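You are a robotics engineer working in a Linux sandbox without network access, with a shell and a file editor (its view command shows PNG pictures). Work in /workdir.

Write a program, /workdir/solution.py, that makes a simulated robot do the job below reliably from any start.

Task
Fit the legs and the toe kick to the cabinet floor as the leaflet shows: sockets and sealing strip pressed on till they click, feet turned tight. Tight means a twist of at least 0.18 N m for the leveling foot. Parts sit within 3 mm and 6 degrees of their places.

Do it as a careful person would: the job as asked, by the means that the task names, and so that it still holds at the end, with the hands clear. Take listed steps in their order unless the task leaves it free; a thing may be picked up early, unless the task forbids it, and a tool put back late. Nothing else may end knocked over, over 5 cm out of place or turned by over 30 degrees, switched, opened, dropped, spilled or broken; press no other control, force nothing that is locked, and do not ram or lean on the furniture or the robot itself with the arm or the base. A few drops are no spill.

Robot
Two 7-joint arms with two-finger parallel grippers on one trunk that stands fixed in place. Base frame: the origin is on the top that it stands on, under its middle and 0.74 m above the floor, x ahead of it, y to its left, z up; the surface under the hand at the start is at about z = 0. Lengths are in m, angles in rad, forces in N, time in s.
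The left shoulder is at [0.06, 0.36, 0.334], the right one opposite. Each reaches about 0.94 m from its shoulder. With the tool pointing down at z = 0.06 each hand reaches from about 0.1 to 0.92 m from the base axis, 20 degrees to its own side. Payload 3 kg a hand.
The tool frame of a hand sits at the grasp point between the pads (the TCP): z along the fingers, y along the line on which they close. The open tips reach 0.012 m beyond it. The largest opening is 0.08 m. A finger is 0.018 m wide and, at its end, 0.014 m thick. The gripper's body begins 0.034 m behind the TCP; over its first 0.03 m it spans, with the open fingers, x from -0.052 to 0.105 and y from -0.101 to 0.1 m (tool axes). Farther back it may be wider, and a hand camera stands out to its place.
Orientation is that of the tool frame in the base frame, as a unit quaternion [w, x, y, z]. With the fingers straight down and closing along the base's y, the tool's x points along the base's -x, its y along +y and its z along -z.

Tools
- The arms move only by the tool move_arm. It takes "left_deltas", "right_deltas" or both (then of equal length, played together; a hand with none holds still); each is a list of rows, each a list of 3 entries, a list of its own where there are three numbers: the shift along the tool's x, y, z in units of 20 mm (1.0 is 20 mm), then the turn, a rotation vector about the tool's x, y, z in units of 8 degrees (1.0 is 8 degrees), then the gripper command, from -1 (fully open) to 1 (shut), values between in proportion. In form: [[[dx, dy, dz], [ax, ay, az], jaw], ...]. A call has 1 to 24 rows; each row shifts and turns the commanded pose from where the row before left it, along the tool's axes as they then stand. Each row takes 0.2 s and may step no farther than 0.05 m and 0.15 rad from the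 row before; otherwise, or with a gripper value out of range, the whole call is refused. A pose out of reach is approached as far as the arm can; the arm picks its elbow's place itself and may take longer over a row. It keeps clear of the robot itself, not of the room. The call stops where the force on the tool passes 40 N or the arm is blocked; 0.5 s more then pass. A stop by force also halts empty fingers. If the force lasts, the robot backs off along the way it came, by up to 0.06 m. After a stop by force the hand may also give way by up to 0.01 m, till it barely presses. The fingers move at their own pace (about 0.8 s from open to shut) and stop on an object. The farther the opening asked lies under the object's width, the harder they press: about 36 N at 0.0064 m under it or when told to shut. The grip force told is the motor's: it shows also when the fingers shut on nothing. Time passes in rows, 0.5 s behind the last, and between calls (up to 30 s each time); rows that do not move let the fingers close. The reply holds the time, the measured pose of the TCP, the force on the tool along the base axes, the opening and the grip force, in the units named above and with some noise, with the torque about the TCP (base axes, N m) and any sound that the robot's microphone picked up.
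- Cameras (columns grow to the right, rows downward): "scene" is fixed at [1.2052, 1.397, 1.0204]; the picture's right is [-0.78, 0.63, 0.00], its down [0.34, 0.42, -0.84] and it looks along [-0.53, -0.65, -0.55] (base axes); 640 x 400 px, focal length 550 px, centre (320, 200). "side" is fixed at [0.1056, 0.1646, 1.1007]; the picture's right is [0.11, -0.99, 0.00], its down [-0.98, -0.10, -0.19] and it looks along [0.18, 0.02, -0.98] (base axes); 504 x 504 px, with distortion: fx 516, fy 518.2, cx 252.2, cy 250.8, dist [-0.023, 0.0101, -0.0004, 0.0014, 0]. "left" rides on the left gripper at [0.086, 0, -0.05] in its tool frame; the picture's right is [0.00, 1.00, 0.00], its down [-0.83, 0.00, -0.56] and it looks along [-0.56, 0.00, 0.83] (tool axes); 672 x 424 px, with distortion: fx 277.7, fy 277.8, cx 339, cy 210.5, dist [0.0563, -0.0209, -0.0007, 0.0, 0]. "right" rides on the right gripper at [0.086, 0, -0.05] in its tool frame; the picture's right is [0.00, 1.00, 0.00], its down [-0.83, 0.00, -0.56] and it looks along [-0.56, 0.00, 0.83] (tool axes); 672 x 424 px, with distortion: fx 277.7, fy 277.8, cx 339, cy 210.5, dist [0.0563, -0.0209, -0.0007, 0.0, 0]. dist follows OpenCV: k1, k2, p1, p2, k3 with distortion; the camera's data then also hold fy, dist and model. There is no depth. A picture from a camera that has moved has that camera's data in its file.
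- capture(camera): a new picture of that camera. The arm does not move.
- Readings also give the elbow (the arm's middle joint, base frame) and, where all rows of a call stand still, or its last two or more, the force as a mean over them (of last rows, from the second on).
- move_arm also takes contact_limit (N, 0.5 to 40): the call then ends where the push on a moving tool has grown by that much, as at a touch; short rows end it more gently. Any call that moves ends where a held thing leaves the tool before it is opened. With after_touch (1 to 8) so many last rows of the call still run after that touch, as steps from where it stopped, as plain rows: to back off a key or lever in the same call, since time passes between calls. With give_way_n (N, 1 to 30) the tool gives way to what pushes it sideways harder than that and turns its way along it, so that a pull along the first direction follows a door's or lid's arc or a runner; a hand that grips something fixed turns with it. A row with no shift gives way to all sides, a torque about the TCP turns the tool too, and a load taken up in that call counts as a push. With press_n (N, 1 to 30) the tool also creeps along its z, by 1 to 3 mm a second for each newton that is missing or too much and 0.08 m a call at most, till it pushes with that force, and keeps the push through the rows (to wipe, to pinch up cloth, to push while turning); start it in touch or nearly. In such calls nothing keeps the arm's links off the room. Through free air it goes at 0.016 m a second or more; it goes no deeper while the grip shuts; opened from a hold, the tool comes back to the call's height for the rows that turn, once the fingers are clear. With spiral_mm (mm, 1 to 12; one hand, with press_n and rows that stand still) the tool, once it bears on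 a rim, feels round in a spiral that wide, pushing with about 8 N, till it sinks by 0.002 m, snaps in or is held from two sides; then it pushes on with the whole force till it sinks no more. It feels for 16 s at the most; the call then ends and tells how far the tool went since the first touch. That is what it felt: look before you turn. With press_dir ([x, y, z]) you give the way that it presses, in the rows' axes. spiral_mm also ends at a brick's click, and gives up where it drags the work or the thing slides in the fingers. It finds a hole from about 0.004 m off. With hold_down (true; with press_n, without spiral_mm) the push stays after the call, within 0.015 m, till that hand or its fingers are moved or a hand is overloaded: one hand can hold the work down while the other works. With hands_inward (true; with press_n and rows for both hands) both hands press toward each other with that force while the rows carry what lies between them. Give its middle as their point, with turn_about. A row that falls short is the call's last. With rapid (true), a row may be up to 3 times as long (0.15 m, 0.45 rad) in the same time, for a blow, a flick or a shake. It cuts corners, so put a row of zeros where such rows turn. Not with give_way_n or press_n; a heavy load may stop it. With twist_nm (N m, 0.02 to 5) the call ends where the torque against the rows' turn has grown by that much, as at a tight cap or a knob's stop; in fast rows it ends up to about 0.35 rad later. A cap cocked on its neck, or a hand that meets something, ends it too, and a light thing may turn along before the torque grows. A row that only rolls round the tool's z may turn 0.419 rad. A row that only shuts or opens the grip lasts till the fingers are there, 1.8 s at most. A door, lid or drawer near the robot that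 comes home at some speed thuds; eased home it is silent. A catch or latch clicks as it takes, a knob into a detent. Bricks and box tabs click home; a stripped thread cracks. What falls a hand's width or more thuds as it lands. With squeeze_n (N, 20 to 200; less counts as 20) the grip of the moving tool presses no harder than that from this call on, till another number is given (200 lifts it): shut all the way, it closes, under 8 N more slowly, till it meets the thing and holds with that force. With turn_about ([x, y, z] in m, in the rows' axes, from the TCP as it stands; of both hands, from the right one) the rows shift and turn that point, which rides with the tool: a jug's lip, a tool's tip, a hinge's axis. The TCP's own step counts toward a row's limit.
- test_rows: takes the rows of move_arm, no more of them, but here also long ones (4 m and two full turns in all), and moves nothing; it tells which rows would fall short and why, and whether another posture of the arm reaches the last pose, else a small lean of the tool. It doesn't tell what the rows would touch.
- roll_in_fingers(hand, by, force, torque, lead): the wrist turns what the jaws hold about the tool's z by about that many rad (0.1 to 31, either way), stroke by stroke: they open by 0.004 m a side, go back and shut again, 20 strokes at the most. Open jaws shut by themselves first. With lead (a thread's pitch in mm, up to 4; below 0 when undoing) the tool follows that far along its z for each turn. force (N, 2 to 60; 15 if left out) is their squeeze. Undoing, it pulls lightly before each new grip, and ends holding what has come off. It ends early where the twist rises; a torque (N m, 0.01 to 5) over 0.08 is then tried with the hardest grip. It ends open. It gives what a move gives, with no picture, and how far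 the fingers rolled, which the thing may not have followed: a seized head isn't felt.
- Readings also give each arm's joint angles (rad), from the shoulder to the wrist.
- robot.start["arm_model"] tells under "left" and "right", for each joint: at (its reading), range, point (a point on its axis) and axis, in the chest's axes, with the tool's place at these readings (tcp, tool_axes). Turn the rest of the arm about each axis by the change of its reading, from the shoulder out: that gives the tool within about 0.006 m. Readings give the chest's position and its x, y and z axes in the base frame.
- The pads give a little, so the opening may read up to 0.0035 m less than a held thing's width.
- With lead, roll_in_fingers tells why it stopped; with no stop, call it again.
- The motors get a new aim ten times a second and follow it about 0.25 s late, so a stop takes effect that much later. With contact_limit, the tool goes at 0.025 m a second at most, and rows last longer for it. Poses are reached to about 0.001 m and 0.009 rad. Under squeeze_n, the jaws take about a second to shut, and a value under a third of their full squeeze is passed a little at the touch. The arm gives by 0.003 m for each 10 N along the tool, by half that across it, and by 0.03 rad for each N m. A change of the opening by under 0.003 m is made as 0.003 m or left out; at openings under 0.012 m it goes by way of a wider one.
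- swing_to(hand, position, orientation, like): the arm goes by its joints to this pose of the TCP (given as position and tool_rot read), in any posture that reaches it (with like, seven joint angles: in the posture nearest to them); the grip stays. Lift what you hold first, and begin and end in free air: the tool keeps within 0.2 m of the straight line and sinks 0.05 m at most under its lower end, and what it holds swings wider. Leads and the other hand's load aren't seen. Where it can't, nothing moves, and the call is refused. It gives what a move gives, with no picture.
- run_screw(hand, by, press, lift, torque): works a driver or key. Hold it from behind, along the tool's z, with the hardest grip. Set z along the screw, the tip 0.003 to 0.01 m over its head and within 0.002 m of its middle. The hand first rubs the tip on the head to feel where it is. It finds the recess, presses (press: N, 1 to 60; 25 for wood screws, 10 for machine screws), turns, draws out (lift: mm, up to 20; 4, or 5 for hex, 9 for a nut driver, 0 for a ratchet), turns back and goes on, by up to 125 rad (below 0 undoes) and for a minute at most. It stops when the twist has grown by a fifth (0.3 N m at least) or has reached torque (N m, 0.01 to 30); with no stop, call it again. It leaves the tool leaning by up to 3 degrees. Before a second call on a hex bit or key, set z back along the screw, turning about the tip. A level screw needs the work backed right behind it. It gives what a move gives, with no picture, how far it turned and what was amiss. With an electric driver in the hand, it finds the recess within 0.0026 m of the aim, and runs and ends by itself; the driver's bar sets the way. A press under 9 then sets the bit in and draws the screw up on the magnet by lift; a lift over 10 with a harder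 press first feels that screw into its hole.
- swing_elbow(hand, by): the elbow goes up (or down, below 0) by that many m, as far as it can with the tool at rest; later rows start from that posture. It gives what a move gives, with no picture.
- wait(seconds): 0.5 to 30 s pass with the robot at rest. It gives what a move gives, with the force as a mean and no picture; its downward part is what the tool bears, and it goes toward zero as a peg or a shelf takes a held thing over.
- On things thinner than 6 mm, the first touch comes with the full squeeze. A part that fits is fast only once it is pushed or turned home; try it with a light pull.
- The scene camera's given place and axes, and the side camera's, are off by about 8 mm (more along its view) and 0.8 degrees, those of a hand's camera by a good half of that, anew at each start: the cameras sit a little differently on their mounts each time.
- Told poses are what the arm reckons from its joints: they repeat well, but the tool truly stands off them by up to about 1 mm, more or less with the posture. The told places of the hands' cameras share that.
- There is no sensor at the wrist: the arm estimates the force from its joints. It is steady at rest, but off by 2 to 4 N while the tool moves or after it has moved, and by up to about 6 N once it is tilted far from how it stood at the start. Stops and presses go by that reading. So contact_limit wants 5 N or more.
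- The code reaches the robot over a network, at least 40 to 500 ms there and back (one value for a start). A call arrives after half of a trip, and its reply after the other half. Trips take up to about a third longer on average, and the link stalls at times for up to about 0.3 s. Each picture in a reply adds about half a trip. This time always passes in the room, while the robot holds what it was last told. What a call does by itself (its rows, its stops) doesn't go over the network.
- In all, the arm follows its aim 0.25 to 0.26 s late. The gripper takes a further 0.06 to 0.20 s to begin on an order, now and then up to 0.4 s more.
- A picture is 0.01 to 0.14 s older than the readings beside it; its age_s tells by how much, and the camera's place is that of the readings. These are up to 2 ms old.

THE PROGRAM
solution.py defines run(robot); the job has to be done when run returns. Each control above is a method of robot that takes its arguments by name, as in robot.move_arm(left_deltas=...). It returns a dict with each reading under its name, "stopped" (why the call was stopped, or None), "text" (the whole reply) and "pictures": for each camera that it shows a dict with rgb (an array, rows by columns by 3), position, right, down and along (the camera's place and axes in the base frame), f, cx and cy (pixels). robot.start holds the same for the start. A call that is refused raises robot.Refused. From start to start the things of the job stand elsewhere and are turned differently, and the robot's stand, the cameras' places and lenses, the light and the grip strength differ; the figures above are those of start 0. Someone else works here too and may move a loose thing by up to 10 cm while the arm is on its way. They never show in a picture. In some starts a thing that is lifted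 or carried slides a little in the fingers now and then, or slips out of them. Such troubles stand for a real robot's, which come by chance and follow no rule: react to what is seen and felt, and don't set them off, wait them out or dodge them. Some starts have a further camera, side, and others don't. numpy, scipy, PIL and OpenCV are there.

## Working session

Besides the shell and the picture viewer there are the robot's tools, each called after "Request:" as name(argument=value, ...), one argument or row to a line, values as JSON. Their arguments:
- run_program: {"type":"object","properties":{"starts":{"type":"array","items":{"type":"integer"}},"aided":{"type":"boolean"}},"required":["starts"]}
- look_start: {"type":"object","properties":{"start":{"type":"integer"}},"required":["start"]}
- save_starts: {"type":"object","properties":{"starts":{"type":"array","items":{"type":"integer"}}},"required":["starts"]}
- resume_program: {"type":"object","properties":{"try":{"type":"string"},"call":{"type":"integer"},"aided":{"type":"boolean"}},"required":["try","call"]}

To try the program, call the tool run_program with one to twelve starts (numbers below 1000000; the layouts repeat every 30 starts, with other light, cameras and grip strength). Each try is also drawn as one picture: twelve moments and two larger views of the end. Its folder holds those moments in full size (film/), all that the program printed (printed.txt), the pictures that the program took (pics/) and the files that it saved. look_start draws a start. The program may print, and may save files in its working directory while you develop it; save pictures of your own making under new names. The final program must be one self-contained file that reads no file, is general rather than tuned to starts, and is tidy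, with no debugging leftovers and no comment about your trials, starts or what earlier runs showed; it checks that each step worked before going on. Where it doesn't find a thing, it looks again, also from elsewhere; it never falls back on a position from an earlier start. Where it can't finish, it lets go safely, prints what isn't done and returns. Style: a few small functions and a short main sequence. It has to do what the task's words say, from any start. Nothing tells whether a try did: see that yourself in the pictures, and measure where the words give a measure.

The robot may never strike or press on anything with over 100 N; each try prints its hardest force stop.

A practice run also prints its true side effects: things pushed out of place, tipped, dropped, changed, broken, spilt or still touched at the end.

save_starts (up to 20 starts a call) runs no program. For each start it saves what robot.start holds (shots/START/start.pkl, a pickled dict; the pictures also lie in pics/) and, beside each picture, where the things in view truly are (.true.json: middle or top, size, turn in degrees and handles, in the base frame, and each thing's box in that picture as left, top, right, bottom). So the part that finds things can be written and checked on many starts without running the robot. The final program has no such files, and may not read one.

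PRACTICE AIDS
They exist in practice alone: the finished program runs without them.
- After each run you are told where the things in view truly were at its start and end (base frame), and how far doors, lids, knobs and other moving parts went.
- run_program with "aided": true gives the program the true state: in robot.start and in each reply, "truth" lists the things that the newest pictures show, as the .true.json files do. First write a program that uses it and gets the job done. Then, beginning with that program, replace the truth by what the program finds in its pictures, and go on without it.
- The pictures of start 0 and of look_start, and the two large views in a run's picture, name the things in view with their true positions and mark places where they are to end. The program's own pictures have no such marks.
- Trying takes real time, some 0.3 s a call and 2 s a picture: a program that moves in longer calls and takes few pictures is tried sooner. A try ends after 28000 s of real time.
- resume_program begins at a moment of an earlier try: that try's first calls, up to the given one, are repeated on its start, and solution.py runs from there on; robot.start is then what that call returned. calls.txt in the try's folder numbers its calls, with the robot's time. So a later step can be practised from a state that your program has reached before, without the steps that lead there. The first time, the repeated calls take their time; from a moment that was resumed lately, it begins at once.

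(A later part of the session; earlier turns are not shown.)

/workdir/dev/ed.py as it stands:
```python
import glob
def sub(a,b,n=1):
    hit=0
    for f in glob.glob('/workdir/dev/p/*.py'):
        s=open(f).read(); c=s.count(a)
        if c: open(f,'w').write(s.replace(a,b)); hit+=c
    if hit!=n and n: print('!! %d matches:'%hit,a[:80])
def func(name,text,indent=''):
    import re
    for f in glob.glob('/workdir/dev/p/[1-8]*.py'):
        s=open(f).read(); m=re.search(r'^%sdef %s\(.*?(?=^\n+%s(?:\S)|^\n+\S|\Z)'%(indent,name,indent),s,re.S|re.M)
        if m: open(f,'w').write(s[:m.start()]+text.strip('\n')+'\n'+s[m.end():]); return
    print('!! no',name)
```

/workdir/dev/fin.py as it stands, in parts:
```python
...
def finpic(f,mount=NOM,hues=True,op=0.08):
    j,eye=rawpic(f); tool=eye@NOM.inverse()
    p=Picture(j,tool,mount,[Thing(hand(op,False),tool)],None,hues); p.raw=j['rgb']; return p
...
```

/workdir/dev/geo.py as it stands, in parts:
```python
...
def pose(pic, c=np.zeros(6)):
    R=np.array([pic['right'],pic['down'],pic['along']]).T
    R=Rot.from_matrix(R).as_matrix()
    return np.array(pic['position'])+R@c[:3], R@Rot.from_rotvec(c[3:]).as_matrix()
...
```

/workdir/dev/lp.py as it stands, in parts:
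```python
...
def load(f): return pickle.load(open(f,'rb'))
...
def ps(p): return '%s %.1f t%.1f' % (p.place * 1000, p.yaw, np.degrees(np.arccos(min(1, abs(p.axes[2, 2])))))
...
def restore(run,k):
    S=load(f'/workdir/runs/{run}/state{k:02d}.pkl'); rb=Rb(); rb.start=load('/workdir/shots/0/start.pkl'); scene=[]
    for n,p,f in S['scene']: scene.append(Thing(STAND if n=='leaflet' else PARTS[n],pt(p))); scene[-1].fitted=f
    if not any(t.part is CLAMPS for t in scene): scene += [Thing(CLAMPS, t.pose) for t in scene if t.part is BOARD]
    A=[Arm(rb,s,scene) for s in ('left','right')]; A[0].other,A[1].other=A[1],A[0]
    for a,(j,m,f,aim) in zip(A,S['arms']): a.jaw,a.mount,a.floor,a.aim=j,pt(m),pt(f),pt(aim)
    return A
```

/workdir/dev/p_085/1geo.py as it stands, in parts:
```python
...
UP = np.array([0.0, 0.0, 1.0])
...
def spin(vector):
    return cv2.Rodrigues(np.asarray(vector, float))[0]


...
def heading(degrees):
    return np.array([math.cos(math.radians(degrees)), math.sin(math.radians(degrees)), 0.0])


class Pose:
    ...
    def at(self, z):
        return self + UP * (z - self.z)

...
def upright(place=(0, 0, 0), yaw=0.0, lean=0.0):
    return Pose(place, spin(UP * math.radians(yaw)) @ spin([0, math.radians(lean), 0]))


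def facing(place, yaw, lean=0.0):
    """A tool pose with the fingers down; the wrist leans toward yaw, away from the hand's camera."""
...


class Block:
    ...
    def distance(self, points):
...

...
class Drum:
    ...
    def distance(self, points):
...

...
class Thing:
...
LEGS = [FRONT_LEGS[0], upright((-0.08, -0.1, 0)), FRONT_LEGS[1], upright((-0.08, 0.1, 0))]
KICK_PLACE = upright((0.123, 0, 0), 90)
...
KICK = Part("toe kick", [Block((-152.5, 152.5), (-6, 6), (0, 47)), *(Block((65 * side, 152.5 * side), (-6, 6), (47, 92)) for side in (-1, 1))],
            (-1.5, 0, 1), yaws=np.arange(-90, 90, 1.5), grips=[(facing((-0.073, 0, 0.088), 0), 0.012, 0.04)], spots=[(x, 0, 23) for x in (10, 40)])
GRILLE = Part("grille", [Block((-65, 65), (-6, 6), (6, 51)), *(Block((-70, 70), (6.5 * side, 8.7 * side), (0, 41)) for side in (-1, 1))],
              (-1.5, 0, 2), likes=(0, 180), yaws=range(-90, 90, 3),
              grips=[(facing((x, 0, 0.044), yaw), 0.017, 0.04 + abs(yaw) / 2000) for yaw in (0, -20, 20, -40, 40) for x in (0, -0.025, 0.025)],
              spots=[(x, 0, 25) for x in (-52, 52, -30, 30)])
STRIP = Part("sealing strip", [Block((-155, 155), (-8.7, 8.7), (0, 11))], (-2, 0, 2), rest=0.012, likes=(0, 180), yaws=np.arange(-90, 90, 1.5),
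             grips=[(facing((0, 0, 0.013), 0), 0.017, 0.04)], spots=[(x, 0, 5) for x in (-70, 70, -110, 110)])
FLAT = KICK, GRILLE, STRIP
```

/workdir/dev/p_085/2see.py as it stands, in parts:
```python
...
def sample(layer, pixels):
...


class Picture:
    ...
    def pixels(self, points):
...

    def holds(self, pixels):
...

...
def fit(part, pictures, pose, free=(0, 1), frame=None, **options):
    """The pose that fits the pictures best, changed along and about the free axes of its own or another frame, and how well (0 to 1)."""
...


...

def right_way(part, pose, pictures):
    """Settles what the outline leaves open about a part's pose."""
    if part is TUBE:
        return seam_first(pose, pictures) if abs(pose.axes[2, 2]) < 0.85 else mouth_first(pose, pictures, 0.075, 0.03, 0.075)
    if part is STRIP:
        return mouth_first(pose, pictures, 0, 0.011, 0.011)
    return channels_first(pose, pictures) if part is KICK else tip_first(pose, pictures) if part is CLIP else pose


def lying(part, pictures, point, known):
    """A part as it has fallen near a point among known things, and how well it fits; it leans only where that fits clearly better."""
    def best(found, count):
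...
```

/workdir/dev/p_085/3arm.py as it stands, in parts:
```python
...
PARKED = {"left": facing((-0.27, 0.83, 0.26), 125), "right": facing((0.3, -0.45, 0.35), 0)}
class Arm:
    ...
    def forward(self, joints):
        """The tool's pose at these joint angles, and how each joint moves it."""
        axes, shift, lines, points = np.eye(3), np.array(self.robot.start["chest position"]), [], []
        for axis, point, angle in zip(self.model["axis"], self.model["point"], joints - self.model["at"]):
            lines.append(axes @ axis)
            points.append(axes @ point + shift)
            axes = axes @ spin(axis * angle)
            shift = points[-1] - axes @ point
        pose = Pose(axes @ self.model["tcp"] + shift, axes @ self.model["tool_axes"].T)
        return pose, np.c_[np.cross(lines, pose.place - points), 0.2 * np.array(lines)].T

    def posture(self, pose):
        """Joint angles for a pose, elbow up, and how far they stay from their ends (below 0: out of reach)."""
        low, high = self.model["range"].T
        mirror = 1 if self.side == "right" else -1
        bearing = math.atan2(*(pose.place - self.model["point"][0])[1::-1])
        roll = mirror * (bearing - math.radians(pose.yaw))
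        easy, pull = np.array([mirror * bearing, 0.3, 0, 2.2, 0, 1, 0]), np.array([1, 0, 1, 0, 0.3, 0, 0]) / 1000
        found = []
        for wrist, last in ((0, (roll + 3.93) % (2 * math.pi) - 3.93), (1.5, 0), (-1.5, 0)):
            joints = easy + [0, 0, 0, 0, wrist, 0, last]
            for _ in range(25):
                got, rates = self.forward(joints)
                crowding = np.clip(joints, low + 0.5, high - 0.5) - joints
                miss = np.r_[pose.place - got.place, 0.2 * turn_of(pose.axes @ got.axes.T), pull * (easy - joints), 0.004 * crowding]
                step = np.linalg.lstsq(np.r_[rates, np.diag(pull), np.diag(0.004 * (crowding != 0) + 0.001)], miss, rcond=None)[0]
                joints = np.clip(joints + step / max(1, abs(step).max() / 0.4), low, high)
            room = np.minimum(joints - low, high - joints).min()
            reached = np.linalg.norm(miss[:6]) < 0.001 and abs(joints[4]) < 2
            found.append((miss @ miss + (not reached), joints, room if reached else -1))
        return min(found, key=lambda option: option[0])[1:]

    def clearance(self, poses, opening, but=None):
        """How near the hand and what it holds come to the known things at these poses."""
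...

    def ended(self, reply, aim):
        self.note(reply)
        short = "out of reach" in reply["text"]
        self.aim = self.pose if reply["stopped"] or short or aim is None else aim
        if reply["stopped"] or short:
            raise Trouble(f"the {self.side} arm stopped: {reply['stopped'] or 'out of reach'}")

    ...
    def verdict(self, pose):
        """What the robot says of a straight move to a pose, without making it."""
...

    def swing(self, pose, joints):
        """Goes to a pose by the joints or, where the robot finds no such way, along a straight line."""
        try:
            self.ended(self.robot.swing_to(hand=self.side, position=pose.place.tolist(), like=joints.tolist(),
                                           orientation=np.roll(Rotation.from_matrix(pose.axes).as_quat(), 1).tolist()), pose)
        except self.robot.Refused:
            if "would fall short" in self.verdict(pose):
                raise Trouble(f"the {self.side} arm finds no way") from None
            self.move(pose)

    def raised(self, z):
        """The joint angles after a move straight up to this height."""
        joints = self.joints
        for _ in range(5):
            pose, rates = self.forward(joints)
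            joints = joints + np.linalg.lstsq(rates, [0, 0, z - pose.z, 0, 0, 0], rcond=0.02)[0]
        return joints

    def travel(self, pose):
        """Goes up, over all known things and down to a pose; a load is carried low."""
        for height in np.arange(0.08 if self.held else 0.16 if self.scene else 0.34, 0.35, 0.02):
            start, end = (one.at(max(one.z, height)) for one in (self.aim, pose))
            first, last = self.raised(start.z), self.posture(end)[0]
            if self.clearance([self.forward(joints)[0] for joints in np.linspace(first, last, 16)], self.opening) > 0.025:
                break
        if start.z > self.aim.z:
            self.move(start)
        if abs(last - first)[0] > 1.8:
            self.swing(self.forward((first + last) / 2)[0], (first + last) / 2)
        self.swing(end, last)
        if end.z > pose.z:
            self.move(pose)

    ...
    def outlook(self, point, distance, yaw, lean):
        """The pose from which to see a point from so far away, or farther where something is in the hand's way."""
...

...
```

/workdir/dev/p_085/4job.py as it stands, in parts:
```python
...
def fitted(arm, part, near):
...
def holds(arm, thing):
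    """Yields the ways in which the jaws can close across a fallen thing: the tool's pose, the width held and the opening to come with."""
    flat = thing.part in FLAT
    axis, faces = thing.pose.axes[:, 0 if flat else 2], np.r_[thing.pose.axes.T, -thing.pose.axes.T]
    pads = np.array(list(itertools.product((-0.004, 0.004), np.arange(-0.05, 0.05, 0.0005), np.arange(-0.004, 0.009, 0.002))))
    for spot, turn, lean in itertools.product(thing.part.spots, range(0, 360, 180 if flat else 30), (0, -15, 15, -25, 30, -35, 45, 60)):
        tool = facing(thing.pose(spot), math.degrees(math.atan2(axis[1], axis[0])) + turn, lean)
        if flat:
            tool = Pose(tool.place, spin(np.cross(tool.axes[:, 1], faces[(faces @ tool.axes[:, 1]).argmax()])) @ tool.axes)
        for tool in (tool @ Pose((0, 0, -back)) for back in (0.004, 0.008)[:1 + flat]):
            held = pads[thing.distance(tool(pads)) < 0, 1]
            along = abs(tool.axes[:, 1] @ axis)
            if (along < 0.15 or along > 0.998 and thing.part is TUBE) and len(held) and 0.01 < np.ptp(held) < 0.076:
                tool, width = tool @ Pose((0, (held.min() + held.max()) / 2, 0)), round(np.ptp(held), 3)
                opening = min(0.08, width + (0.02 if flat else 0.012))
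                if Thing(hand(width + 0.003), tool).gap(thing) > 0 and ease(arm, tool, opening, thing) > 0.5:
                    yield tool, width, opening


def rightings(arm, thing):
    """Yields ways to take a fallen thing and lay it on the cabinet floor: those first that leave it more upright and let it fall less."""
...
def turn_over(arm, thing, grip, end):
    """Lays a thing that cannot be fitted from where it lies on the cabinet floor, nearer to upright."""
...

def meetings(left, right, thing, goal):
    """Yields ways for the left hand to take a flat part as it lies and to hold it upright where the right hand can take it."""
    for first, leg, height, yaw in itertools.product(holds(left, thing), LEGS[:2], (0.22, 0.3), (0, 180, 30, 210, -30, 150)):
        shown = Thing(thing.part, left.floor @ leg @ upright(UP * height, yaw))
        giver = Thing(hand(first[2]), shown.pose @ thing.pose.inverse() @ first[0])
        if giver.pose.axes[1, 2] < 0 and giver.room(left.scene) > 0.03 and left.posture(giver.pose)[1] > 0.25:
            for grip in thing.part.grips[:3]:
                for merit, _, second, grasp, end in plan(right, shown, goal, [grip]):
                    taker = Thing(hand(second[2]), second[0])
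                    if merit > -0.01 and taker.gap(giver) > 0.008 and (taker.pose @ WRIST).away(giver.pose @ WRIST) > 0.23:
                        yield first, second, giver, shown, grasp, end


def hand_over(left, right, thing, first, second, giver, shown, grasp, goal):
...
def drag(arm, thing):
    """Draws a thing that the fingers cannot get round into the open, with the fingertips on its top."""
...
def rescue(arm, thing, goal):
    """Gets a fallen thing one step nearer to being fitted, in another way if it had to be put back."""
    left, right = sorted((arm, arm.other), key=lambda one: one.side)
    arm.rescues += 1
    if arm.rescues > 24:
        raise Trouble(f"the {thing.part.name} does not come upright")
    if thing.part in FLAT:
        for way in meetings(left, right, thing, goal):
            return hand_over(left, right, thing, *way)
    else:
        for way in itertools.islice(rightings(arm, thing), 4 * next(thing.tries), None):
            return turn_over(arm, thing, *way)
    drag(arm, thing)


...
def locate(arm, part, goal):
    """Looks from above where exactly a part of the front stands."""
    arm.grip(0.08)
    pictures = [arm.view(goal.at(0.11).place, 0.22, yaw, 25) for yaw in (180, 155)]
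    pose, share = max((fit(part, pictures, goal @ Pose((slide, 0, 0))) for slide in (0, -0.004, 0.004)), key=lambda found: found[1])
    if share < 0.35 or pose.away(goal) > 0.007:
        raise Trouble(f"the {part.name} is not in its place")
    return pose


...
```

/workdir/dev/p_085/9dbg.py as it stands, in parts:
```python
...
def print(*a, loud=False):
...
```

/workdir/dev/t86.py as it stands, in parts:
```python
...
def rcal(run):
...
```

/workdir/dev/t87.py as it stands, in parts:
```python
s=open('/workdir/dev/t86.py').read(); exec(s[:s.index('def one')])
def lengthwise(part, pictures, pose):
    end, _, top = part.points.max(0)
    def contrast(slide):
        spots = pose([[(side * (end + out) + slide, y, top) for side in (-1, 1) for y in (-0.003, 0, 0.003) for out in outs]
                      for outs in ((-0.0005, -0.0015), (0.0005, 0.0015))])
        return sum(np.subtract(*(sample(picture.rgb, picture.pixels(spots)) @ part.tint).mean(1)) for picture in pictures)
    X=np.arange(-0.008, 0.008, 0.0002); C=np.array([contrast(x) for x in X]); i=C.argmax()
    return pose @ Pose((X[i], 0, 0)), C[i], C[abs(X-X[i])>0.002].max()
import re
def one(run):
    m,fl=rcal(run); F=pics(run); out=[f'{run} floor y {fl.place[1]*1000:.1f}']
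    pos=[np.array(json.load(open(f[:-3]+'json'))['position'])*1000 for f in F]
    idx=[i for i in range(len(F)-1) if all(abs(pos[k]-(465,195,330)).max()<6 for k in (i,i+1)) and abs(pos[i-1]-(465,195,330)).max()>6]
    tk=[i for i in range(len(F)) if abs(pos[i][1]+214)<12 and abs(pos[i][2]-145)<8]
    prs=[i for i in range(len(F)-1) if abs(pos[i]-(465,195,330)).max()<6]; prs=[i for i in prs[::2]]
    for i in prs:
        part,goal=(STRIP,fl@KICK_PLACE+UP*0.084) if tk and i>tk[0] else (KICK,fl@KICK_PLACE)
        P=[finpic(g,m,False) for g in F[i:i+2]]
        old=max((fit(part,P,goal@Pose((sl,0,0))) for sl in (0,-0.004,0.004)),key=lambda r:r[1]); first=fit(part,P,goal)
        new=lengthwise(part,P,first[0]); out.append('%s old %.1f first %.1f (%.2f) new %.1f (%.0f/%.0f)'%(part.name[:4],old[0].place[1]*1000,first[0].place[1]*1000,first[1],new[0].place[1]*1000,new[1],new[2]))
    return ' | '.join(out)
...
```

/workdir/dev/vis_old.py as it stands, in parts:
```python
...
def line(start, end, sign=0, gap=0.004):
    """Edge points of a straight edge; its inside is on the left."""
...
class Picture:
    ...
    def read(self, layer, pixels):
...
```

```bash
cd /workdir/dev; python3 - <<'EOF'
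s=open('t87.py').read()
i=s.index('def lengthwise'); j=s.index('import re')
s=s[:i]+'''def lengthwise(part, pictures, pose):
    end, _, top = part.points.max(0)
    def contrast(slide):
        spots = pose([[(side * (end + out) + slide, y, top) for y in (-0.003, 0, 0.003)] for out in (-0.001, 0.001) for side in (-1, 1)])
        colours = np.array([sample(picture.rgb, picture.pixels(spots)).mean(1) for picture in pictures])
        inner, outer = colours[:, :2], colours[:, 2:]
        return ((inner - outer) @ part.tint / ((inner + outer).mean(2) + 40)).sum(0).min()
    X=np.arange(-0.008, 0.008, 0.0002); C=100*np.array([contrast(x) for x in X]); i=C.argmax()
    return pose @ Pose((X[i], 0, 0)), C[i], C[abs(X-X[i])>0.002].max()
'''+s[j:]
s=s.replace("'%s old %.1f first %.1f (%.2f) new %.1f (%.0f/%.0f)'%(part.name[:4],old[0].place[1]*1000,first[0].place[1]*1000,first[1],","'%s old %.1f new %.1f (%.0f/%.0f)'%(part.name[:4],old[0].place[1]*1000,")
open('t87.py','w').write(s)
EOF
time python3 t87.py
cat > t88.py <<'EOF'
s=open('/workdir/dev/t86.py').read(); exec(s[:s.index('def one')])
run='085_start103'; m,fl=rcal(run)
L,R=restore('076_start0',30)
L.scene[:]=[t for t in L.scene if t.part is not STRIP]
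print([(t.part.name,t.fitted) for t in L.scene if not t.fitted])
for group in ((843,845,847,849,851),(1003,1005,1007,1009,1011,1013),(1041,1043,1045,1047,1049)):
    P=[finpic(f'/workdir/runs/{run}/pics/{n}_right.png',m,True) for n in group]
    point=np.array((0.33,-0.085,0.025)); near=[t for t in L.scene if t.distance(point)<0.12]
    for p in P: p.covers+=near
    th,sh=lying(STRIP,P,point,near); print(group,'%.2f'%sh,th.pose.place*1000,'x',th.pose.axes[:,0],'z',th.pose.axes[:,2],'tilt',th.pose.tilt)
    for a in (L,R):
        H=list(holds(a,th)); print('  ',a.side,len(H),[(ps(h[0]),h[1]) for h in H[:4]])
    pickle.dump((th.pose.place,th.pose.axes),open(f'/tmp/strip{group[0]}.pkl','wb'))
EOF
time python3 t88.py
```

```text
085_start100 floor y 194.1 | toe  old 194.4 new 194.8 (41/12) | toe  old 195.1 new 195.3 (39/9) | toe  old 188.9 new 197.0 (2/1) | toe  old 188.8 new 197.8 (2/1)
085_start101 floor y 196.1 | toe  old 196.4 new 196.2 (35/8) | toe  old 197.7 new 197.7 (34/11) | seal old 198.5 new 197.8 (41/13) | seal old 195.6 new 195.8 (42/13)
085_start102 floor y 194.3 | toe  old 195.3 new 195.0 (36/6) | toe  old 195.5 new 195.7 (35/11) | seal old 195.6 new 194.8 (42/15) | seal old 193.4 new 195.2 (37/10)
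085_start103 floor y 194.6 | toe  old 194.4 new 194.4 (31/10) | toe  old 187.6 new 196.8 (43/11)
085_start104 floor y 194.8 | toe  old 195.6 new 195.6 (47/14) | toe  old 196.8 new 196.8 (47/12) | seal old 197.9 new 197.3 (49/18) | seal old 194.7 new 195.6 (43/15)
085_start105 floor y 196.2 | toe  old 196.8 new 196.6 (47/11) | toe  old 197.9 new 197.5 (48/14) | seal old 199.2 new 198.8 (55/17) | seal old 196.3 new 196.6 (54/12)
085_start106 floor y 194.4 | toe  old 193.9 new 193.7 (38/6) | toe  old 195.6 new 195.6 (31/6) | seal old 194.5 new 194.9 (43/10)
085_start107 floor y 195.0 | toe  old 195.5 new 195.3 (34/10) | toe  old 197.2 new 196.8 (43/6) | seal old 197.4 new 197.6 (48/10) | seal old 195.6 new 196.2 (45/9)
085_start108 floor y 196.1 | toe  old 196.6 new 196.8 (52/14) | toe  old 196.9 new 196.3 (47/11) | seal old 196.9 new 197.1 (44/10)
085_start109 floor y 194.3 | toe  old 193.9 new 193.7 (32/12) | toe  old 195.9 new 195.9 (46/10) | seal old 196.4 new 196.6 (41/8) | seal old 193.1 new 193.7 (41/9)
085_start110 floor y 195.2 | toe  old 195.9 new 195.7 (57/7) | toe  old 191.8 new 198.9 (51/10)
085_start111 floor y 194.1 | toe  old 194.5 new 194.3 (50/13) | toe  old 196.2 new 196.2 (47/9) | seal old 196.5 new 196.5 (45/10) | seal old 193.9 new 194.5 (41/14)
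079_start21 floor y 196.1 | toe  old 196.4 new 196.4 (58/7) | toe  old 197.8 new 197.8 (56/9) | seal old 197.6 new 198.0 (55/13) | seal old 196.4 new 196.6 (50/12)
079_start23 floor y 194.9 | toe  old 194.7 new 194.5 (29/13) | toe  old 196.6 new 196.4 (33/10) | seal old 195.3 new 194.9 (37/9)
079_start24 floor y 195.3 | toe  old 194.8 new 194.6 (40/7) | toe  old 196.0 new 196.0 (39/11) | seal old 195.8 new 196.0 (44/5)
079_start25 floor y 195.8 | toe  old 196.5 new 197.5 (37/21) | toe  old 198.1 new 197.9 (52/13) | seal old 199.3 new 198.9 (52/9) | seal old 196.0 new 196.6 (42/15)
079_start26 floor y 194.8 | toe  old 195.1 new 194.9 (42/8) | toe  old 196.4 new 196.4 (40/11) | seal old 195.7 new 195.5 (48/8)
079_start27 floor y 195.5 | toe  old 195.3 new 195.3 (50/16) | toe  old 197.2 new 197.4 (47/9) | seal old 196.7 new 197.1 (51/11) | seal old 196.1 new 196.3 (51/10)
079_start29 floor y 195.6 | toe  old 195.6 new 195.4 (45/9) | toe  old 197.2 new 197.2 (42/11) | seal old 196.6 new 196.6 (47/11) | seal old 195.0 new 195.6 (47/16)
real	0m25.395s
user	0m48.467s
sys	0m0.612s
Traceback (most recent call last):
  File "/workdir/dev/t88.py", line 3, in <module>
    L,R=restore('076_start0',30)
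        ~~~~~~~^^^^^^^^^^^^^^^^^
  File "<string>", line 16, in restore
  File "<string>", line 5, in load
FileNotFoundError: [Errno 2] No such file or directory: '/workdir/runs/076_start0/state30.pkl'

real	0m0.961s
user	0m1.097s
sys	0m0.050s
```

```bash
cd /workdir/dev; cat > t89.py <<'EOF'
from ed import *
sub('''def right_way(part, pose, pictures):''','''def lengthwise(part, pose, pictures):
    """The pose of a long part seen from above, shifted along its length till both ends of its top stand out best."""
    end, _, top = part.points.max(0)

    def contrast(slide):
        spots = pose([[(side * (end + out) + slide, y, top) for y in (-0.003, 0, 0.003)] for out in (-0.001, 0.001) for side in (-1, 1)])
        inner, outer = np.split(np.array([sample(picture.rgb, picture.pixels(spots)).mean(1) for picture in pictures]), 2, axis=1)
        return ((inner - outer) @ part.tint / ((inner + outer).mean(2) + 40)).sum(0).min()
    return pose @ Pose((max(np.arange(-0.008, 0.008, 0.0002), key=contrast), 0, 0))


def right_way(part, pose, pictures):''')
sub('''    pose, share = max((fit(part, pictures, goal @ Pose((slide, 0, 0))) for slide in (0, -0.004, 0.004)), key=lambda found: found[1])
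''','''    pose, share = fit(part, pictures, goal)
    pose = lengthwise(part, pose, pictures)
''')
EOF
python3 t89.py; sed -i "s/076_start0',30/076_start9',30/" t88.py; time python3 t88.py
```

```text
[('rack', False), ('rack', False), ('rack', False), ('rack', False), ('leaflet', False), ('board', False), ('clamps', False), ('rack', False), ('rack', False), ('rack', False), ('rack', False), ('rack', False), ('rack', False), ('rack', False), ('rack', False)]
(843, 845, 847, 849, 851) 0.74 [ 399.37 -121.64   19.78] x [ 0.84 -0.54 -0.09] z [-0.26 -0.53  0.81] tilt 36.18357903416939
   left 7 [('[335.72 -92.04  39.99] -36.1 t33.4', np.float64(0.017)), ('[338.37 -93.66  39.61] -36.1 t36.7', np.float64(0.017)), ('[335.72 -92.04  39.99] 143.9 t33.4', np.float64(0.017)), ('[338.37 -93.66  39.61] 143.9 t36.7', np.float64(0.017))]
   right 0 []
(1003, 1005, 1007, 1009, 1011, 1013) 0.80 [ 323.96 -149.81    3.86] x [-0.93  0.38 -0.  ] z [0.22 0.53 0.82] tilt 35.0
   left 0 []
   right 0 []
(1041, 1043, 1045, 1047, 1049) 0.84 [ 315.44 -147.37   16.63] x [-0.91  0.42 -0.  ] z [ 0.  0. -1.] tilt 180.0
   left 34 [('[ 379.01 -176.67   15.63] 155.3 t0.0', np.float64(0.017)), ('[ 379.01 -176.67   23.63] 155.3 t0.0', np.float64(0.017)), ('[ 379.95 -177.1    15.5 ] 155.3 t15.0', np.float64(0.017)), ('[ 381.83 -177.97   23.23] 155.3 t15.0', np.float64(0.017))]
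   right 33 [('[ 379.01 -176.67   15.63] 155.3 t0.0', np.float64(0.017)), ('[ 379.01 -176.67   23.63] 155.3 t0.0', np.float64(0.017)), ('[ 379.95 -177.1    15.5 ] 155.3 t15.0', np.float64(0.017)), ('[ 381.83 -177.97   23.23] 155.3 t15.0', np.float64(0.017))]
real	1m21.646s
user	1m20.885s
sys	0m0.124s
```

```bash
cd /workdir/dev; cat > t90.py <<'EOF'
exec(open('/workdir/dev/lp.py').read())
import sys
L,R=restore('076_start9',30)
L.scene[:]=[t for t in L.scene if t.part is not STRIP]
def links(self,joints):
    axes, shift, points = np.eye(3), np.array(self.robot.start["chest position"]), []
    for axis, point, angle in zip(self.model["axis"], self.model["point"], joints - self.model["at"]):
        points.append(axes @ point + shift); axes = axes @ spin(axis * angle); shift = points[-1] - axes @ point
    return np.array(points)
def fore(j):
    P=links(L,j); Q=np.vstack([np.linspace(P[3],P[5],8),P[6:]]); return min(Q[:,2].min(),min(t.distance(Q).min() for t in L.scene))
goal=fitted(R,KICK,R.floor).pose+UP*0.084
if sys.argv[1]=='a':
    cases=[Thing(STRIP,Pose(*pickle.load(open('/tmp/strip1041.pkl','rb'))),fallen=True)]
else:
    cases=[Thing(STRIP,upright((0.38,-0.14,0.0087),y)@Pose((0,0,0),spin(np.array([math.pi/2,0,0]))),fallen=True) for y in (0,180)]
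for th in cases:
    t0=time.time(); L.scene.append(th)
    for k,(first,second,giver,shown,grasp,end) in enumerate(meetings(L,R,th,goal)):
        j1=L.posture(giver.pose)[0]; j0=L.posture(first[0].at(0.2))[0]
        print(k,'%.0fs'%(time.time()-t0),'first',ps(first[0]),'giver',giver.pose.place*1000,'z',giver.pose.axes[:,2],'fore end %.3f path %.3f pick %.3f'%(fore(j1),min(fore(j) for j in np.linspace(j0,j1,12)),fore(L.posture(first[0])[0])),flush=True)
        if time.time()-t0>25 or k>7: break
    L.scene.remove(th)
print(links(L,L.joints))
EOF
(timeout 70 python3 t90.py a > /tmp/a.txt 2>&1 &  timeout 70 python3 t90.py b > /tmp/b.txt 2>&1; wait); cat /tmp/a.txt /tmp/b.txt
```

```text
0 3s first [ 379.95 -177.1    15.5 ] 155.3 t15.0 giver [201.32 130.49 319.14] z [ 0.22 -0.13  0.97] fore end 0.105 path 0.027 pick 0.095
1 3s first [ 381.83 -177.97   23.23] 155.3 t15.0 giver [199.53 131.52 311.41] z [ 0.22 -0.13  0.97] fore end 0.097 path 0.030 pick 0.103
2 5s first [ 379.95 -177.1    15.5 ] -24.7 t15.0 giver [201.32 130.49 319.14] z [ 0.22 -0.13  0.97] fore end 0.045 path 0.015 pick 0.095
3 5s first [ 381.83 -177.97   23.23] -24.7 t15.0 giver [199.53 131.52 311.41] z [ 0.22 -0.13  0.97] fore end 0.046 path 0.013 pick 0.103
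4 6s first [ 415.34 -193.41   15.63] 155.3 t0.0 giver [152.88  94.91 319.  ] z [ 0. -0.  1.] fore end 0.014 path -0.001 pick 0.099
5 6s first [ 415.34 -193.41   15.63] 155.3 t0.0 giver [167.68  39.93 319.  ] z [ 0. -0.  1.] fore end -0.005 path -0.005 pick 0.099
6 7s first [ 415.34 -193.41   15.63] 155.3 t0.0 giver [167.56 149.93 319.  ] z [ 0. -0.  1.] fore end 0.053 path 0.007 pick 0.099
7 7s first [ 415.34 -193.41   23.63] 155.3 t0.0 giver [152.88  94.91 311.  ] z [ 0. -0.  1.] fore end 0.013 path -0.004 pick 0.107
8 7s first [ 415.34 -193.41   23.63] 155.3 t0.0 giver [167.68  39.93 311.  ] z [ 0. -0.  1.] fore end 0.002 path 0.001 pick 0.107
[[ 0.06  0.36  0.33]
 [ 0.06  0.36  0.33]
 [-0.02  0.31  0.63]
 [ 0.04  0.35  0.66]
 [ 0.35  0.51  0.47]
 [ 0.35  0.51  0.47]
 [ 0.43  0.55  0.37]]
0 4s first [ 310.  -145.5   20.7] -0.0 t0.0 giver [368.21 140.54 323.5 ] z [-0.5  -0.87 -0.  ] fore end 0.205 path 0.156 pick 0.103
1 4s first [ 306.89 -145.5    20.29] -0.0 t15.0 giver [365.31 141.74 323.5 ] z [-0.26 -0.97 -0.  ] fore end 0.205 path 0.154 pick 0.099
2 8s first [ 450.  -145.5   20.7] -0.0 t0.0 giver [492.87 107.29 243.5 ] z [ 0. -1. -0.] fore end 0.125 path 0.115 pick 0.103
3 9s first [ 450.  -145.5   20.7] -0.0 t0.0 giver [492.87 107.29 323.5 ] z [ 0. -1. -0.] fore end 0.173 path 0.160 pick 0.103
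4 9s first [ 450.  -145.5   20.7] -0.0 t0.0 giver [329.53  70.5  323.5 ] z [-0.5  -0.87 -0.  ] fore end 0.205 path 0.166 pick 0.103
5 10s first [ 453.11 -145.5    20.29] -0.0 t15.0 giver [495.97 106.88 323.5 ] z [-0.26 -0.97 -0.  ] fore end 0.148 path 0.136 pick 0.099
6 10s first [ 453.11 -145.5    20.29] -0.0 t15.0 giver [480.35 141.86 323.5 ] z [ 0.26 -0.97 -0.  ] fore end 0.205 path 0.163 pick 0.099
7 10s first [ 453.11 -145.5    20.29] -0.0 t15.0 giver [335.97 106.71 243.5 ] z [-0.26 -0.97 -0.  ] fore end 0.125 path 0.125 pick 0.099
8 11s first [ 453.11 -145.5    20.29] -0.0 t15.0 giver [332.02  68.6  323.5 ] z [-0.71 -0.71 -0.  ] fore end 0.205 path 0.169 pick 0.099
0 3s first [ 450.  -134.5   20.7] 180.0 t0.0 giver [368.21 140.54 323.5 ] z [-0.5  -0.87 -0.  ] fore end 0.205 path 0.160 pick 0.103
1 4s first [ 453.11 -134.5    20.29] 180.0 t15.0 giver [365.31 141.74 323.5 ] z [-0.26 -0.97 -0.  ] fore end 0.205 path 0.166 pick 0.099
2 8s first [ 310.  -134.5   20.7] 180.0 t0.0 giver [492.87 107.29 243.5 ] z [ 0. -1. -0.] fore end 0.125 path 0.113 pick 0.103
3 8s first [ 310.  -134.5   20.7] 180.0 t0.0 giver [492.87 107.29 323.5 ] z [ 0. -1. -0.] fore end 0.173 path 0.161 pick 0.103
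4 8s first [ 310.  -134.5   20.7] 180.0 t0.0 giver [329.53  70.5  323.5 ] z [-0.5  -0.87 -0.  ] fore end 0.205 path 0.160 pick 0.103
5 9s first [ 306.89 -134.5    20.29] 180.0 t15.0 giver [495.97 106.88 323.5 ] z [-0.26 -0.97 -0.  ] fore end 0.148 path 0.146 pick 0.099
6 9s first [ 306.89 -134.5    20.29] 180.0 t15.0 giver [480.35 141.86 323.5 ] z [ 0.26 -0.97 -0.  ] fore end 0.205 path 0.161 pick 0.099
7 10s first [ 306.89 -134.5    20.29] 180.0 t15.0 giver [335.97 106.71 243.5 ] z [-0.26 -0.97 -0.  ] fore end 0.125 path 0.103 pick 0.099
8 10s first [ 306.89 -134.5    20.29] 180.0 t15.0 giver [332.02  68.6  323.5 ] z [-0.71 -0.71 -0.  ] fore end 0.205 path 0.145 pick 0.099
[[ 0.06  0.36  0.33]
 [ 0.06  0.36  0.33]
 [-0.02  0.31  0.63]
 [ 0.04  0.35  0.66]
 [ 0.35  0.51  0.47]
 [ 0.35  0.51  0.47]
 [ 0.43  0.55  0.37]]
```

```bash
cd /workdir/dev; cat > t91.py <<'EOF'
from ed import *
sub('''"""The tool's pose at these joint angles, and how each joint moves it."""''','''"""The tool's pose at these joint angles, how each joint moves it, and where the joints are."""''')
sub('''0.2 * np.array(lines)].T
''','''0.2 * np.array(lines)].T, points
''')
sub("got, rates = self.forward(joints)","got, rates, _ = self.forward(joints)")
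sub("pose, rates = self.forward(joints)","pose, rates, _ = self.forward(joints)")
sub('''    def ended(self, reply, aim):''','''    def elbow_room(self, postures):
        """How near the forearm's middle line comes to the table and the known things in these postures."""
        points = np.vstack([np.linspace(*self.forward(joints)[2][3:6:2], 8) for joints in postures])
        return min([points[:, 2].min(), *(thing.distance(points).min() for thing in self.scene)])

    def ended(self, reply, aim):''')
sub('''            if self.clearance([self.forward(joints)[0] for joints in np.linspace(first, last, 16)], self.opening) > 0.025:
''','''            way = np.linspace(first, last, 16)
            if self.clearance([self.forward(joints)[0] for joints in way], self.opening) > 0.025 and self.elbow_room(way) > 0.08:
''')
sub('''        if giver.pose.axes[1, 2] < 0 and giver.room(left.scene) > 0.03 and left.posture(giver.pose)[1] > 0.25:
''','''        if giver.pose.axes[1, 2] < 0 and giver.room(left.scene) > 0.03 and roomy(left, giver.pose):
''')
sub('''def meetings(left''','''def roomy(arm, pose):
    joints, room = arm.posture(pose)
    return room > 0.25 and arm.elbow_room([joints]) > 0.09


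def meetings(left''')
EOF
python3 t91.py; grep -n "forward(" p/*.py | cut -c1-170; cat > t92.py <<'EOF'
exec(open('/workdir/dev/lp.py').read())
L,R=restore('076_start9',30)
L.scene[:]=[t for t in L.scene if t.part is not STRIP]
goal=fitted(R,KICK,R.floor).pose+UP*0.084
th=Thing(STRIP,Pose(*pickle.load(open('/tmp/strip1041.pkl','rb'))),fallen=True); L.scene.append(th)
first,second,giver,shown,grasp,end=next(meetings(L,R,th,goal)); L.scene.remove(th)
j1=L.posture(giver.pose)[0]; print(giver.pose.place,giver.pose.axes[:,2],j1,L.elbow_room([j1]))
for h in (0.08,0.16,0.24,0.3,0.32,0.34):
    j0=L.posture(first[0].at(h))[0]; j1=L.posture(giver.pose.at(max(h,giver.pose.z)))[0]; jp=L.posture(PARKED['left'].at(max(h,0.26)))[0]
    print(h,'%.3f  to park %.3f'%(L.elbow_room(np.linspace(j0,j1,16)),L.elbow_room(np.linspace(jp,j1,16))))
print('normal poses')
for a,poses in ((L,[PARKED['left'],L.floor@facing((-0.083,0.465,0.2),130,88),L.floor@LEGS[0]@facing((0.085,0,0.116),0,30),facing((0.3,0.6,0.08),-90,60),facing((0.478,0.195,0.19),90,0),facing((0.42,0.1,0.12),0,60)]),
                (R,[PARKED['right'],facing((0.465,0.195,0.16),90),facing((0.38,-0.215,0.08),180),facing(R.floor((-0.04,-0.2,0.23)),132,-15),R.outlook(np.array((0.465,0.195,0.11)),0.22,180,25),facing((0.263,0.295,0.16),75,12)])):
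    print(a.side,['%.3f'%a.elbow_room([a.posture(p)[0]]) for p in poses])
EOF
timeout 60 python3 t92.py
```

```text
p/3arm.py:26:    def forward(self, joints):
p/3arm.py:48:                got, rates, _ = self.forward(joints)
p/3arm.py:65:        points = np.vstack([np.linspace(*self.forward(joints)[2][3:6:2], 8) for joints in postures])
p/3arm.py:120:            pose, rates, _ = self.forward(joints)
p/3arm.py:130:            if self.clearance([self.forward(joints)[0] for joints in way], self.opening) > 0.025 and self.elbow_room(way) > 0.08:
p/3arm.py:135:            self.swing(self.forward((first + last) / 2)[0], (first + last) / 2)
[0.2  0.13 0.32] [ 0.22 -0.13  0.97] [ 1.79  0.71 -0.21  2.73 -1.18  2.74  0.92] 0.13291368772513013
0.08 0.117  to park 0.033
0.16 0.125  to park 0.033
0.24 0.126  to park 0.033
0.3 0.126  to park 0.035
0.32 0.128  to park 0.036
0.34 0.141  to park 0.056
normal poses
left ['0.444', '0.293', '0.151', '0.145', '0.279', '0.107']
right ['0.449', '0.249', '0.266', '0.332', '0.314', '0.263']
```

```bash
cd /workdir/runs/085_start103; sed -n 1018,1090p calls.txt | awk '{printf "%s:%s:%s ",$1,$2,substr($4,1,1)}'; ls film | tr '\n' ' '; cd /workdir/dev; cat > t93.py <<'EOF'
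s=open('t92.py').read(); exec(s[:s.index("for h in")])
def detail(way):
    out=[]
    for j in way:
        P=np.array(L.forward(j)[2]); pose=L.forward(j)[0]; Q=np.linspace(P[3],P[5],8); W=np.linspace(P[5],pose((0,0,-0.2)),3)
        d,n=min((t.distance(Q).min(),t.part.name) for t in L.scene); d2,n2=min((t.distance(W).min(),t.part.name) for t in L.scene)
        out.append('%.0f%s/%.0f%s/%.0f'%(d*1000,n[:2],d2*1000,n2[:2],1000*L.clearance([pose],0.017)))
    print(' '.join(out))
for h in (0.08,0.2,0.34):
    j0=L.posture(first[0].at(h))[0]; j1=L.posture(giver.pose.at(max(h,giver.pose.z)))[0]; detail(np.linspace(j0,j1,12))
print(np.array(L.forward(j1)[2]))
detail(np.linspace(j1,L.posture(PARKED['left'].at(0.34))[0],12))
EOF
timeout 60 python3 t93.py
```

```text
1018:1943.0:m 1019:1943.8:m 1020:1944.7:m 1021:1945.7:m 1022:1947.2:m 1023:1950.2:m 1024:1953.2:s 1025:1956.9:s 1026:1958.4:m 1027:1962.3:m 1028:1964.6:m 1029:1968.0:s 1030:1971.2:s 1031:1973.4:m 1032:1973.4:c 1033:1974.3:m 1034:1976.9:m 1035:1978.0:m 1036:1979.4:m 1037:1984.2:m 1038:1984.3:t 1039:1989.7:m 1040:1990.5:m 1041:1992.2:m 1042:1993.7:m 1043:1996.2:t 1044:2001.5:m 1045:2002.3:m 1046:2004.6:m 1047:2005.6:m 1048:2006.5:m 1049:2007.5:m 1050:2008.2:m 1051:2009.0:m 1052:2010.0:m 1053:2010.7:m 1054:2011.5:m 1055:2012.4:m 1056:2013.4:m 1057:2014.1:m 1058:2015.1:m 1059:2016.0:m 1060:2017.0:m 1061:2017.8:m 1062:2018.8:m 1063:2020.2:m 1064:2022.0:m 1065:2025.2:m 1066:2028.9:s 1067:2032.7:s 1068:2034.2:m 1069:2038.3:m 1070:2040.5:m 1071:2044.1:s 1072:2047.3:s 1073:2049.4:m 1074:2049.5:c 1075:2050.3:m 1076:2052.9:m 1077:2054.5:m 1078:2055.8:m 1079:2060.9:m 1080:2061.0:t 1081:2066.3:m 1082:2067.1:m 1083:2068.8:m 1084:2070.3:m 1085:2073.0:t 1086:2078.3:m 1087:2079.2:m 1088:2081.5:m 1089:2082.3:m 1090:2083.2:m 00_0s.png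 01_62s.png 02_137s.png 03_192s.png 04_312s.png 05_504s.png 06_767s.png 07_999s.png 08_1229s.png 09_1454s.png 10_1840s.png 11_2170s.png [0.2  0.13 0.32] [ 0.22 -0.13  0.97] [ 1.79  0.71 -0.21  2.73 -1.18  2.74  0.92] 0.13291368772513013
190to/190to/56 174to/174to/18 165fo/163ra/-13 145fo/126ra/-34 136fo/96ra/-34 131fo/75ra/-18 129fo/61bo/-20 131fo/58bo/-19 122bo/63bo/-14 117bo/74bo/-6 132bo/84fo/18 143bo/96fo/39
302fo/275fo/121 257fo/241fo/96 215fo/202to/58 189to/185to/21 176fo/148cl/-6 155fo/115cl/-13 136fo/100bo/-15 136fo/87bo/-13 139fo/76fo/-13 127bo/74fo/1 133bo/83fo/21 143bo/96fo/39
397le/345le/161 383fo/337fo/158 327fo/271to/122 273fo/226to/78 223fo/195to/39 188fo/180fo/31 173fo/141fo/30 153fo/106fo/22 145fo/81fo/20 147fo/72fo/20 143bo/79fo/30 146bo/96fo/50
[[0.06 0.36 0.33]
 [0.06 0.36 0.33]
 [0.02 0.18 0.59]
 [0.02 0.11 0.54]
 [0.07 0.13 0.16]
 [0.07 0.13 0.16]
 [0.18 0.14 0.24]]
146bo/96fo/50 78fo/58fo/-7 66fo/44fo/10 89fo/55fo/10 117fo/43fo/-22 151fo/94to/38 198le/174le/74 285le/254ra/80 356to/311ra/152 392to/376ra/205 454fo/449ra/256 483fo/522bo/328
```

```bash
cd /workdir/dev; cat > t94.py <<'EOF'
from ed import *
sub('''        if giver.pose.axes[1, 2] < 0 and giver.room(left.scene) > 0.03 and roomy(left, giver.pose):
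''','''        if giver.pose.axes[1, 2] < 0 and giver.pose.tilt > 55 and giver.room(left.scene) > 0.03 and roomy(left, giver.pose):
''')
sub('''        """Goes to a pose by the joints or, where the robot finds no such way, along a straight line."""''',
    '''        """Goes to a pose by the joints or, where the robot finds no such way and the wrist stays high, along a straight line."""''')
sub('''            if "would fall short" in self.verdict(pose):''','''            if min(self.aim.tilt, pose.tilt) < 80 or "would fall short" in self.verdict(pose):''')
sub('''    if thing.part in FLAT:
        for way in meetings(left, right, thing, goal):
            return hand_over(left, right, thing, *way)
    else:
        for way in itertools.islice(rightings(arm, thing), 4 * next(thing.tries), None):
            return turn_over(arm, thing, *way)
    drag(arm, thing)
''','''    flat = thing.part in FLAT
    ways = meetings(left, right, thing, goal) if flat else rightings(arm, thing)
    for way in itertools.islice(ways, (2 if flat else 4) * next(thing.tries), None):
        return hand_over(left, right, thing, *way) if flat else turn_over(arm, thing, *way)
    drag(arm, thing)
''')
EOF
python3 t94.py; grep -n "def tilt" -A3 p/1geo.py; cat > t95.py <<'EOF'
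s=open('/workdir/dev/t86.py').read(); exec(s[:s.index('def one')])
import sys
L,R=restore('076_start9',30)
L.scene[:]=[t for t in L.scene if t.part is not STRIP]
goal=fitted(R,KICK,R.floor).pose+UP*0.084
if sys.argv[1]=='a':
    for run,ns,part,dz in (('085_start110',(883,885),KICK,0),('085_start103',(813,815),KICK,0),('085_start110',(841,843),KICK,0)):
        m,fl=rcal(run); it=iter([finpic(f'/workdir/runs/{run}/pics/{n}_right.png',m,False) for n in ns])
        class A:
            def grip(s,w): pass
            def view(s,*a): return next(it)
        print(run,ps(locate(A(),part,fl@KICK_PLACE+UP*dz)))
    th=Thing(STRIP,Pose(*pickle.load(open('/tmp/strip1041.pkl','rb'))),fallen=True); cases=[th]
else:
    cases=[Thing(p,upright(xy+(z,),y)@Pose((0,0,0),spin(np.array([math.pi/2,0,0]))),fallen=True) for p,xy,z,y in ((STRIP,(0.38,-0.14),0.0087,0),(GRILLE,(0.55,0.57),0.0087,30),(GRILLE,(0.34,0.2),0.027,80),(KICK,(0.38,-0.15),0.006,0))]
for th in cases:
    t0=time.time(); L.scene.append(th)
    for k,(first,second,giver,shown,grasp,end) in enumerate(meetings(L,R,th,{STRIP:goal,GRILLE:goal+UP*-0.043,KICK:goal+UP*-0.084+heading(0)*-0.0}[th.part])):
        print(th.part.name,k,'%.0fs'%(time.time()-t0),'first',ps(first[0]),'giver',giver.pose.place*1000,'z',giver.pose.axes[:,2],'%.3f'%L.elbow_room([L.posture(giver.pose)[0]]),flush=True)
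        if k>=1: break
    print('end %.0fs'%(time.time()-t0),flush=True); L.scene.remove(th)
EOF
(timeout 60 python3 t95.py a > /tmp/a.txt 2>&1 &  timeout 60 python3 t95.py b > /tmp/b.txt 2>&1; wait); cat /tmp/a.txt /tmp/b.txt; python3 t84.py
```

```text
085_start110 [467.67 198.94  18.  ] 90.0 t0.0
085_start103 [467.08 196.84  18.  ] 90.1 t0.0
085_start110 [466.5  195.67  18.  ] 90.0 t0.0
end 3s
sealing strip 0 3s first [ 310.  -145.5   20.7] -0.0 t0.0 giver [368.21 140.54 323.5 ] z [-0.5  -0.87 -0.  ] 0.261
sealing strip 1 4s first [ 306.89 -145.5    20.29] -0.0 t15.0 giver [365.31 141.74 323.5 ] z [-0.26 -0.97 -0.  ] 0.277
end 4s
grille 0 3s first [607.91 573.7   12.7 ] 30.0 t0.0 giver [474.88  99.27 263.75] z [ 0. -1. -0.] 0.223
grille 1 4s first [607.91 573.7   12.7 ] 30.0 t0.0 giver [474.88  99.27 343.75] z [ 0. -1. -0.] 0.279
end 4s
end 1s
toe kick 0 1s first [ 390.  -173.5   18. ] -0.0 t0.0 giver [432.87 107.22 261.5 ] z [ 0. -1. -0.] 0.222
toe kick 1 1s first [ 390.  -173.5   18. ] -0.0 t0.0 giver [432.87 107.22 341.5 ] z [ 0. -1. -0.] 0.293
end 1s
```

Request:
run_program(
  starts=[0],
  aided=true,
)

```text
start 0: the program crashed; ended at 27 s after 11 calls; force stops 0; side effects: none; picture: runs/086_start0/film.png
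truly, at the start (base frame, m): leg tube middle [0.26, 0.54, 0.038], turned 0.0 degrees; leg tube middle [0.325, 0.54, 0.038], turned 0.0 degrees; leg tube middle [0.39, 0.54, 0.038], turned 0.0 degrees; leg tube middle [0.455, 0.54, 0.038], turned 0.0 degrees; toe kick clip middle [0.313, 0.615, 0.012], turned -90.0 degrees; toe kick clip middle [0.437, 0.611, 0.012], turned -78.0 degrees; toe kick middle [0.38, -0.146, 0.046], turned -180.0 degrees; vent grille middle [0.597, 0.553, 0.025], turned 0.0 degrees; leg socket middle [0.26, 0.46, 0.023], turned 0.0 degrees; leveling foot middle [0.255, -0.06, 0.022], turned 0.0 degrees; leg socket middle [0.325, 0.46, 0.023], turned 0.0 degrees; leveling foot middle [0.332, -0.06, 0.022], turned 0.0 degrees; leg socket middle [0.39, 0.46, 0.023], turned 0.0 degrees; leveling foot middle [0.409, -0.06, 0.022], turned 0.0 degrees; leg socket middle [0.455, 0.46, 0.023], turned 0.0 degrees; leveling foot middle [0.486, -0.06, 0.022], turned 0.0 degrees
truly, at the end (base frame, m): leg tube middle [0.26, 0.54, 0.038], turned 0.0 degrees; leg tube middle [0.325, 0.54, 0.038], turned 0.0 degrees; leg tube middle [0.39, 0.54, 0.038], turned 0.0 degrees; leg tube middle [0.455, 0.54, 0.038], turned 0.0 degrees; toe kick clip middle [0.313, 0.615, 0.012], turned -90.0 degrees; toe kick clip middle [0.437, 0.611, 0.012], turned -78.0 degrees; toe kick middle [0.38, -0.146, 0.046], turned -180.0 degrees; vent grille middle [0.597, 0.553, 0.025], turned 0.0 degrees; leg socket middle [0.26, 0.46, 0.023], turned 0.0 degrees; leveling foot middle [0.255, -0.06, 0.022], turned 0.0 degrees; leg socket middle [0.325, 0.46, 0.023], turned 0.0 degrees; leveling foot middle [0.332, -0.06, 0.022], turned 0.0 degrees; leg socket middle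 [0.39, 0.46, 0.023], turned 0.0 degrees; leveling foot middle [0.409, -0.06, 0.022], turned 0.0 degrees; leg socket middle [0.455, 0.46, 0.023], turned 0.0 degrees; leveling foot middle [0.486, -0.06, 0.022], turned 0.0 degrees
Traceback (most recent call last):
  File "solution.py", line 529, in swing
    self.ended(self.robot.swing_to(hand=self.side, position=pose.place.tolist(), like=joints.tolist(),
               ~~~~~~~~~~~~~~~~~~~^^^^^^^^^^^^^^^^^^^^^^^^^^^^^^^^^^^^^^^^^^^^^^^^^^^^^^^^^^^^^^^^^^^^
  File "solution.py", line 1207, in call
    try: r = getattr(s.r, name)(**k)
             ~~~~~~~~~~~~~~~~~~^^^^^
Refused: it found no way there; nothing moved

During handling of the above exception, another exception occurred:

Traceback (most recent call last):
  File "solution.py", line 1223, in run
    R.travel(R.goal@R.grasp.inverse()+UP*0.04+heading((R.goal @ R.grasp.inverse()).yaw)*0.035)
    ~~~~~~~~^^^^^^^^^^^^^^^^^^^^^^^^^^^^^^^^^^^^^^^^^^^^^^^^^^^^^^^^^^^^^^^^^^^^^^^^^^^^^^^^^^
  File "solution.py", line 556, in travel
    self.swing(end, last)
    ~~~~~~~~~~^^^^^^^^^^^
  File "solution.py", line 534, in swing
    self.move(pose)
    ~~~~~~~~~^^^^^^
  File "solution.py", line 506, in move
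    self.play(rows, self.aim.nudged(np.r_[way.place, turn] * len(rows) / count), **options)
    ~~~~~~~~~^^^^^^^^^^^^^^^^^^^^^^^^^^^^^^^^^^^^^^^^^^^^^^^^^^^^^^^^^^^^^^^^^^^^^^^^^^^^^^
  File "solution.py", line 496, in play
    self.ended(self.robot.move_arm(**{f"{self.side}_deltas": rows}, **options), aim)
    ~~~~~~~~~~^^^^^^^^^^^^^^^^^^^^^^^^^^^^^^^^^^^^^^^^^^^^^^^^^^^^^^^^^^^^^^^^^^^^^^
  File "solution.py", line 493, in ended
    raise Trouble(f"the {self.side} arm stopped: {reply['stopped'] or 'out of reach'}")
<run_path>.Trouble: the right arm stopped: stopped in row 13 (left hand): the arm was blocked (arm near the other arm); the commanded pose is now the measured one
```

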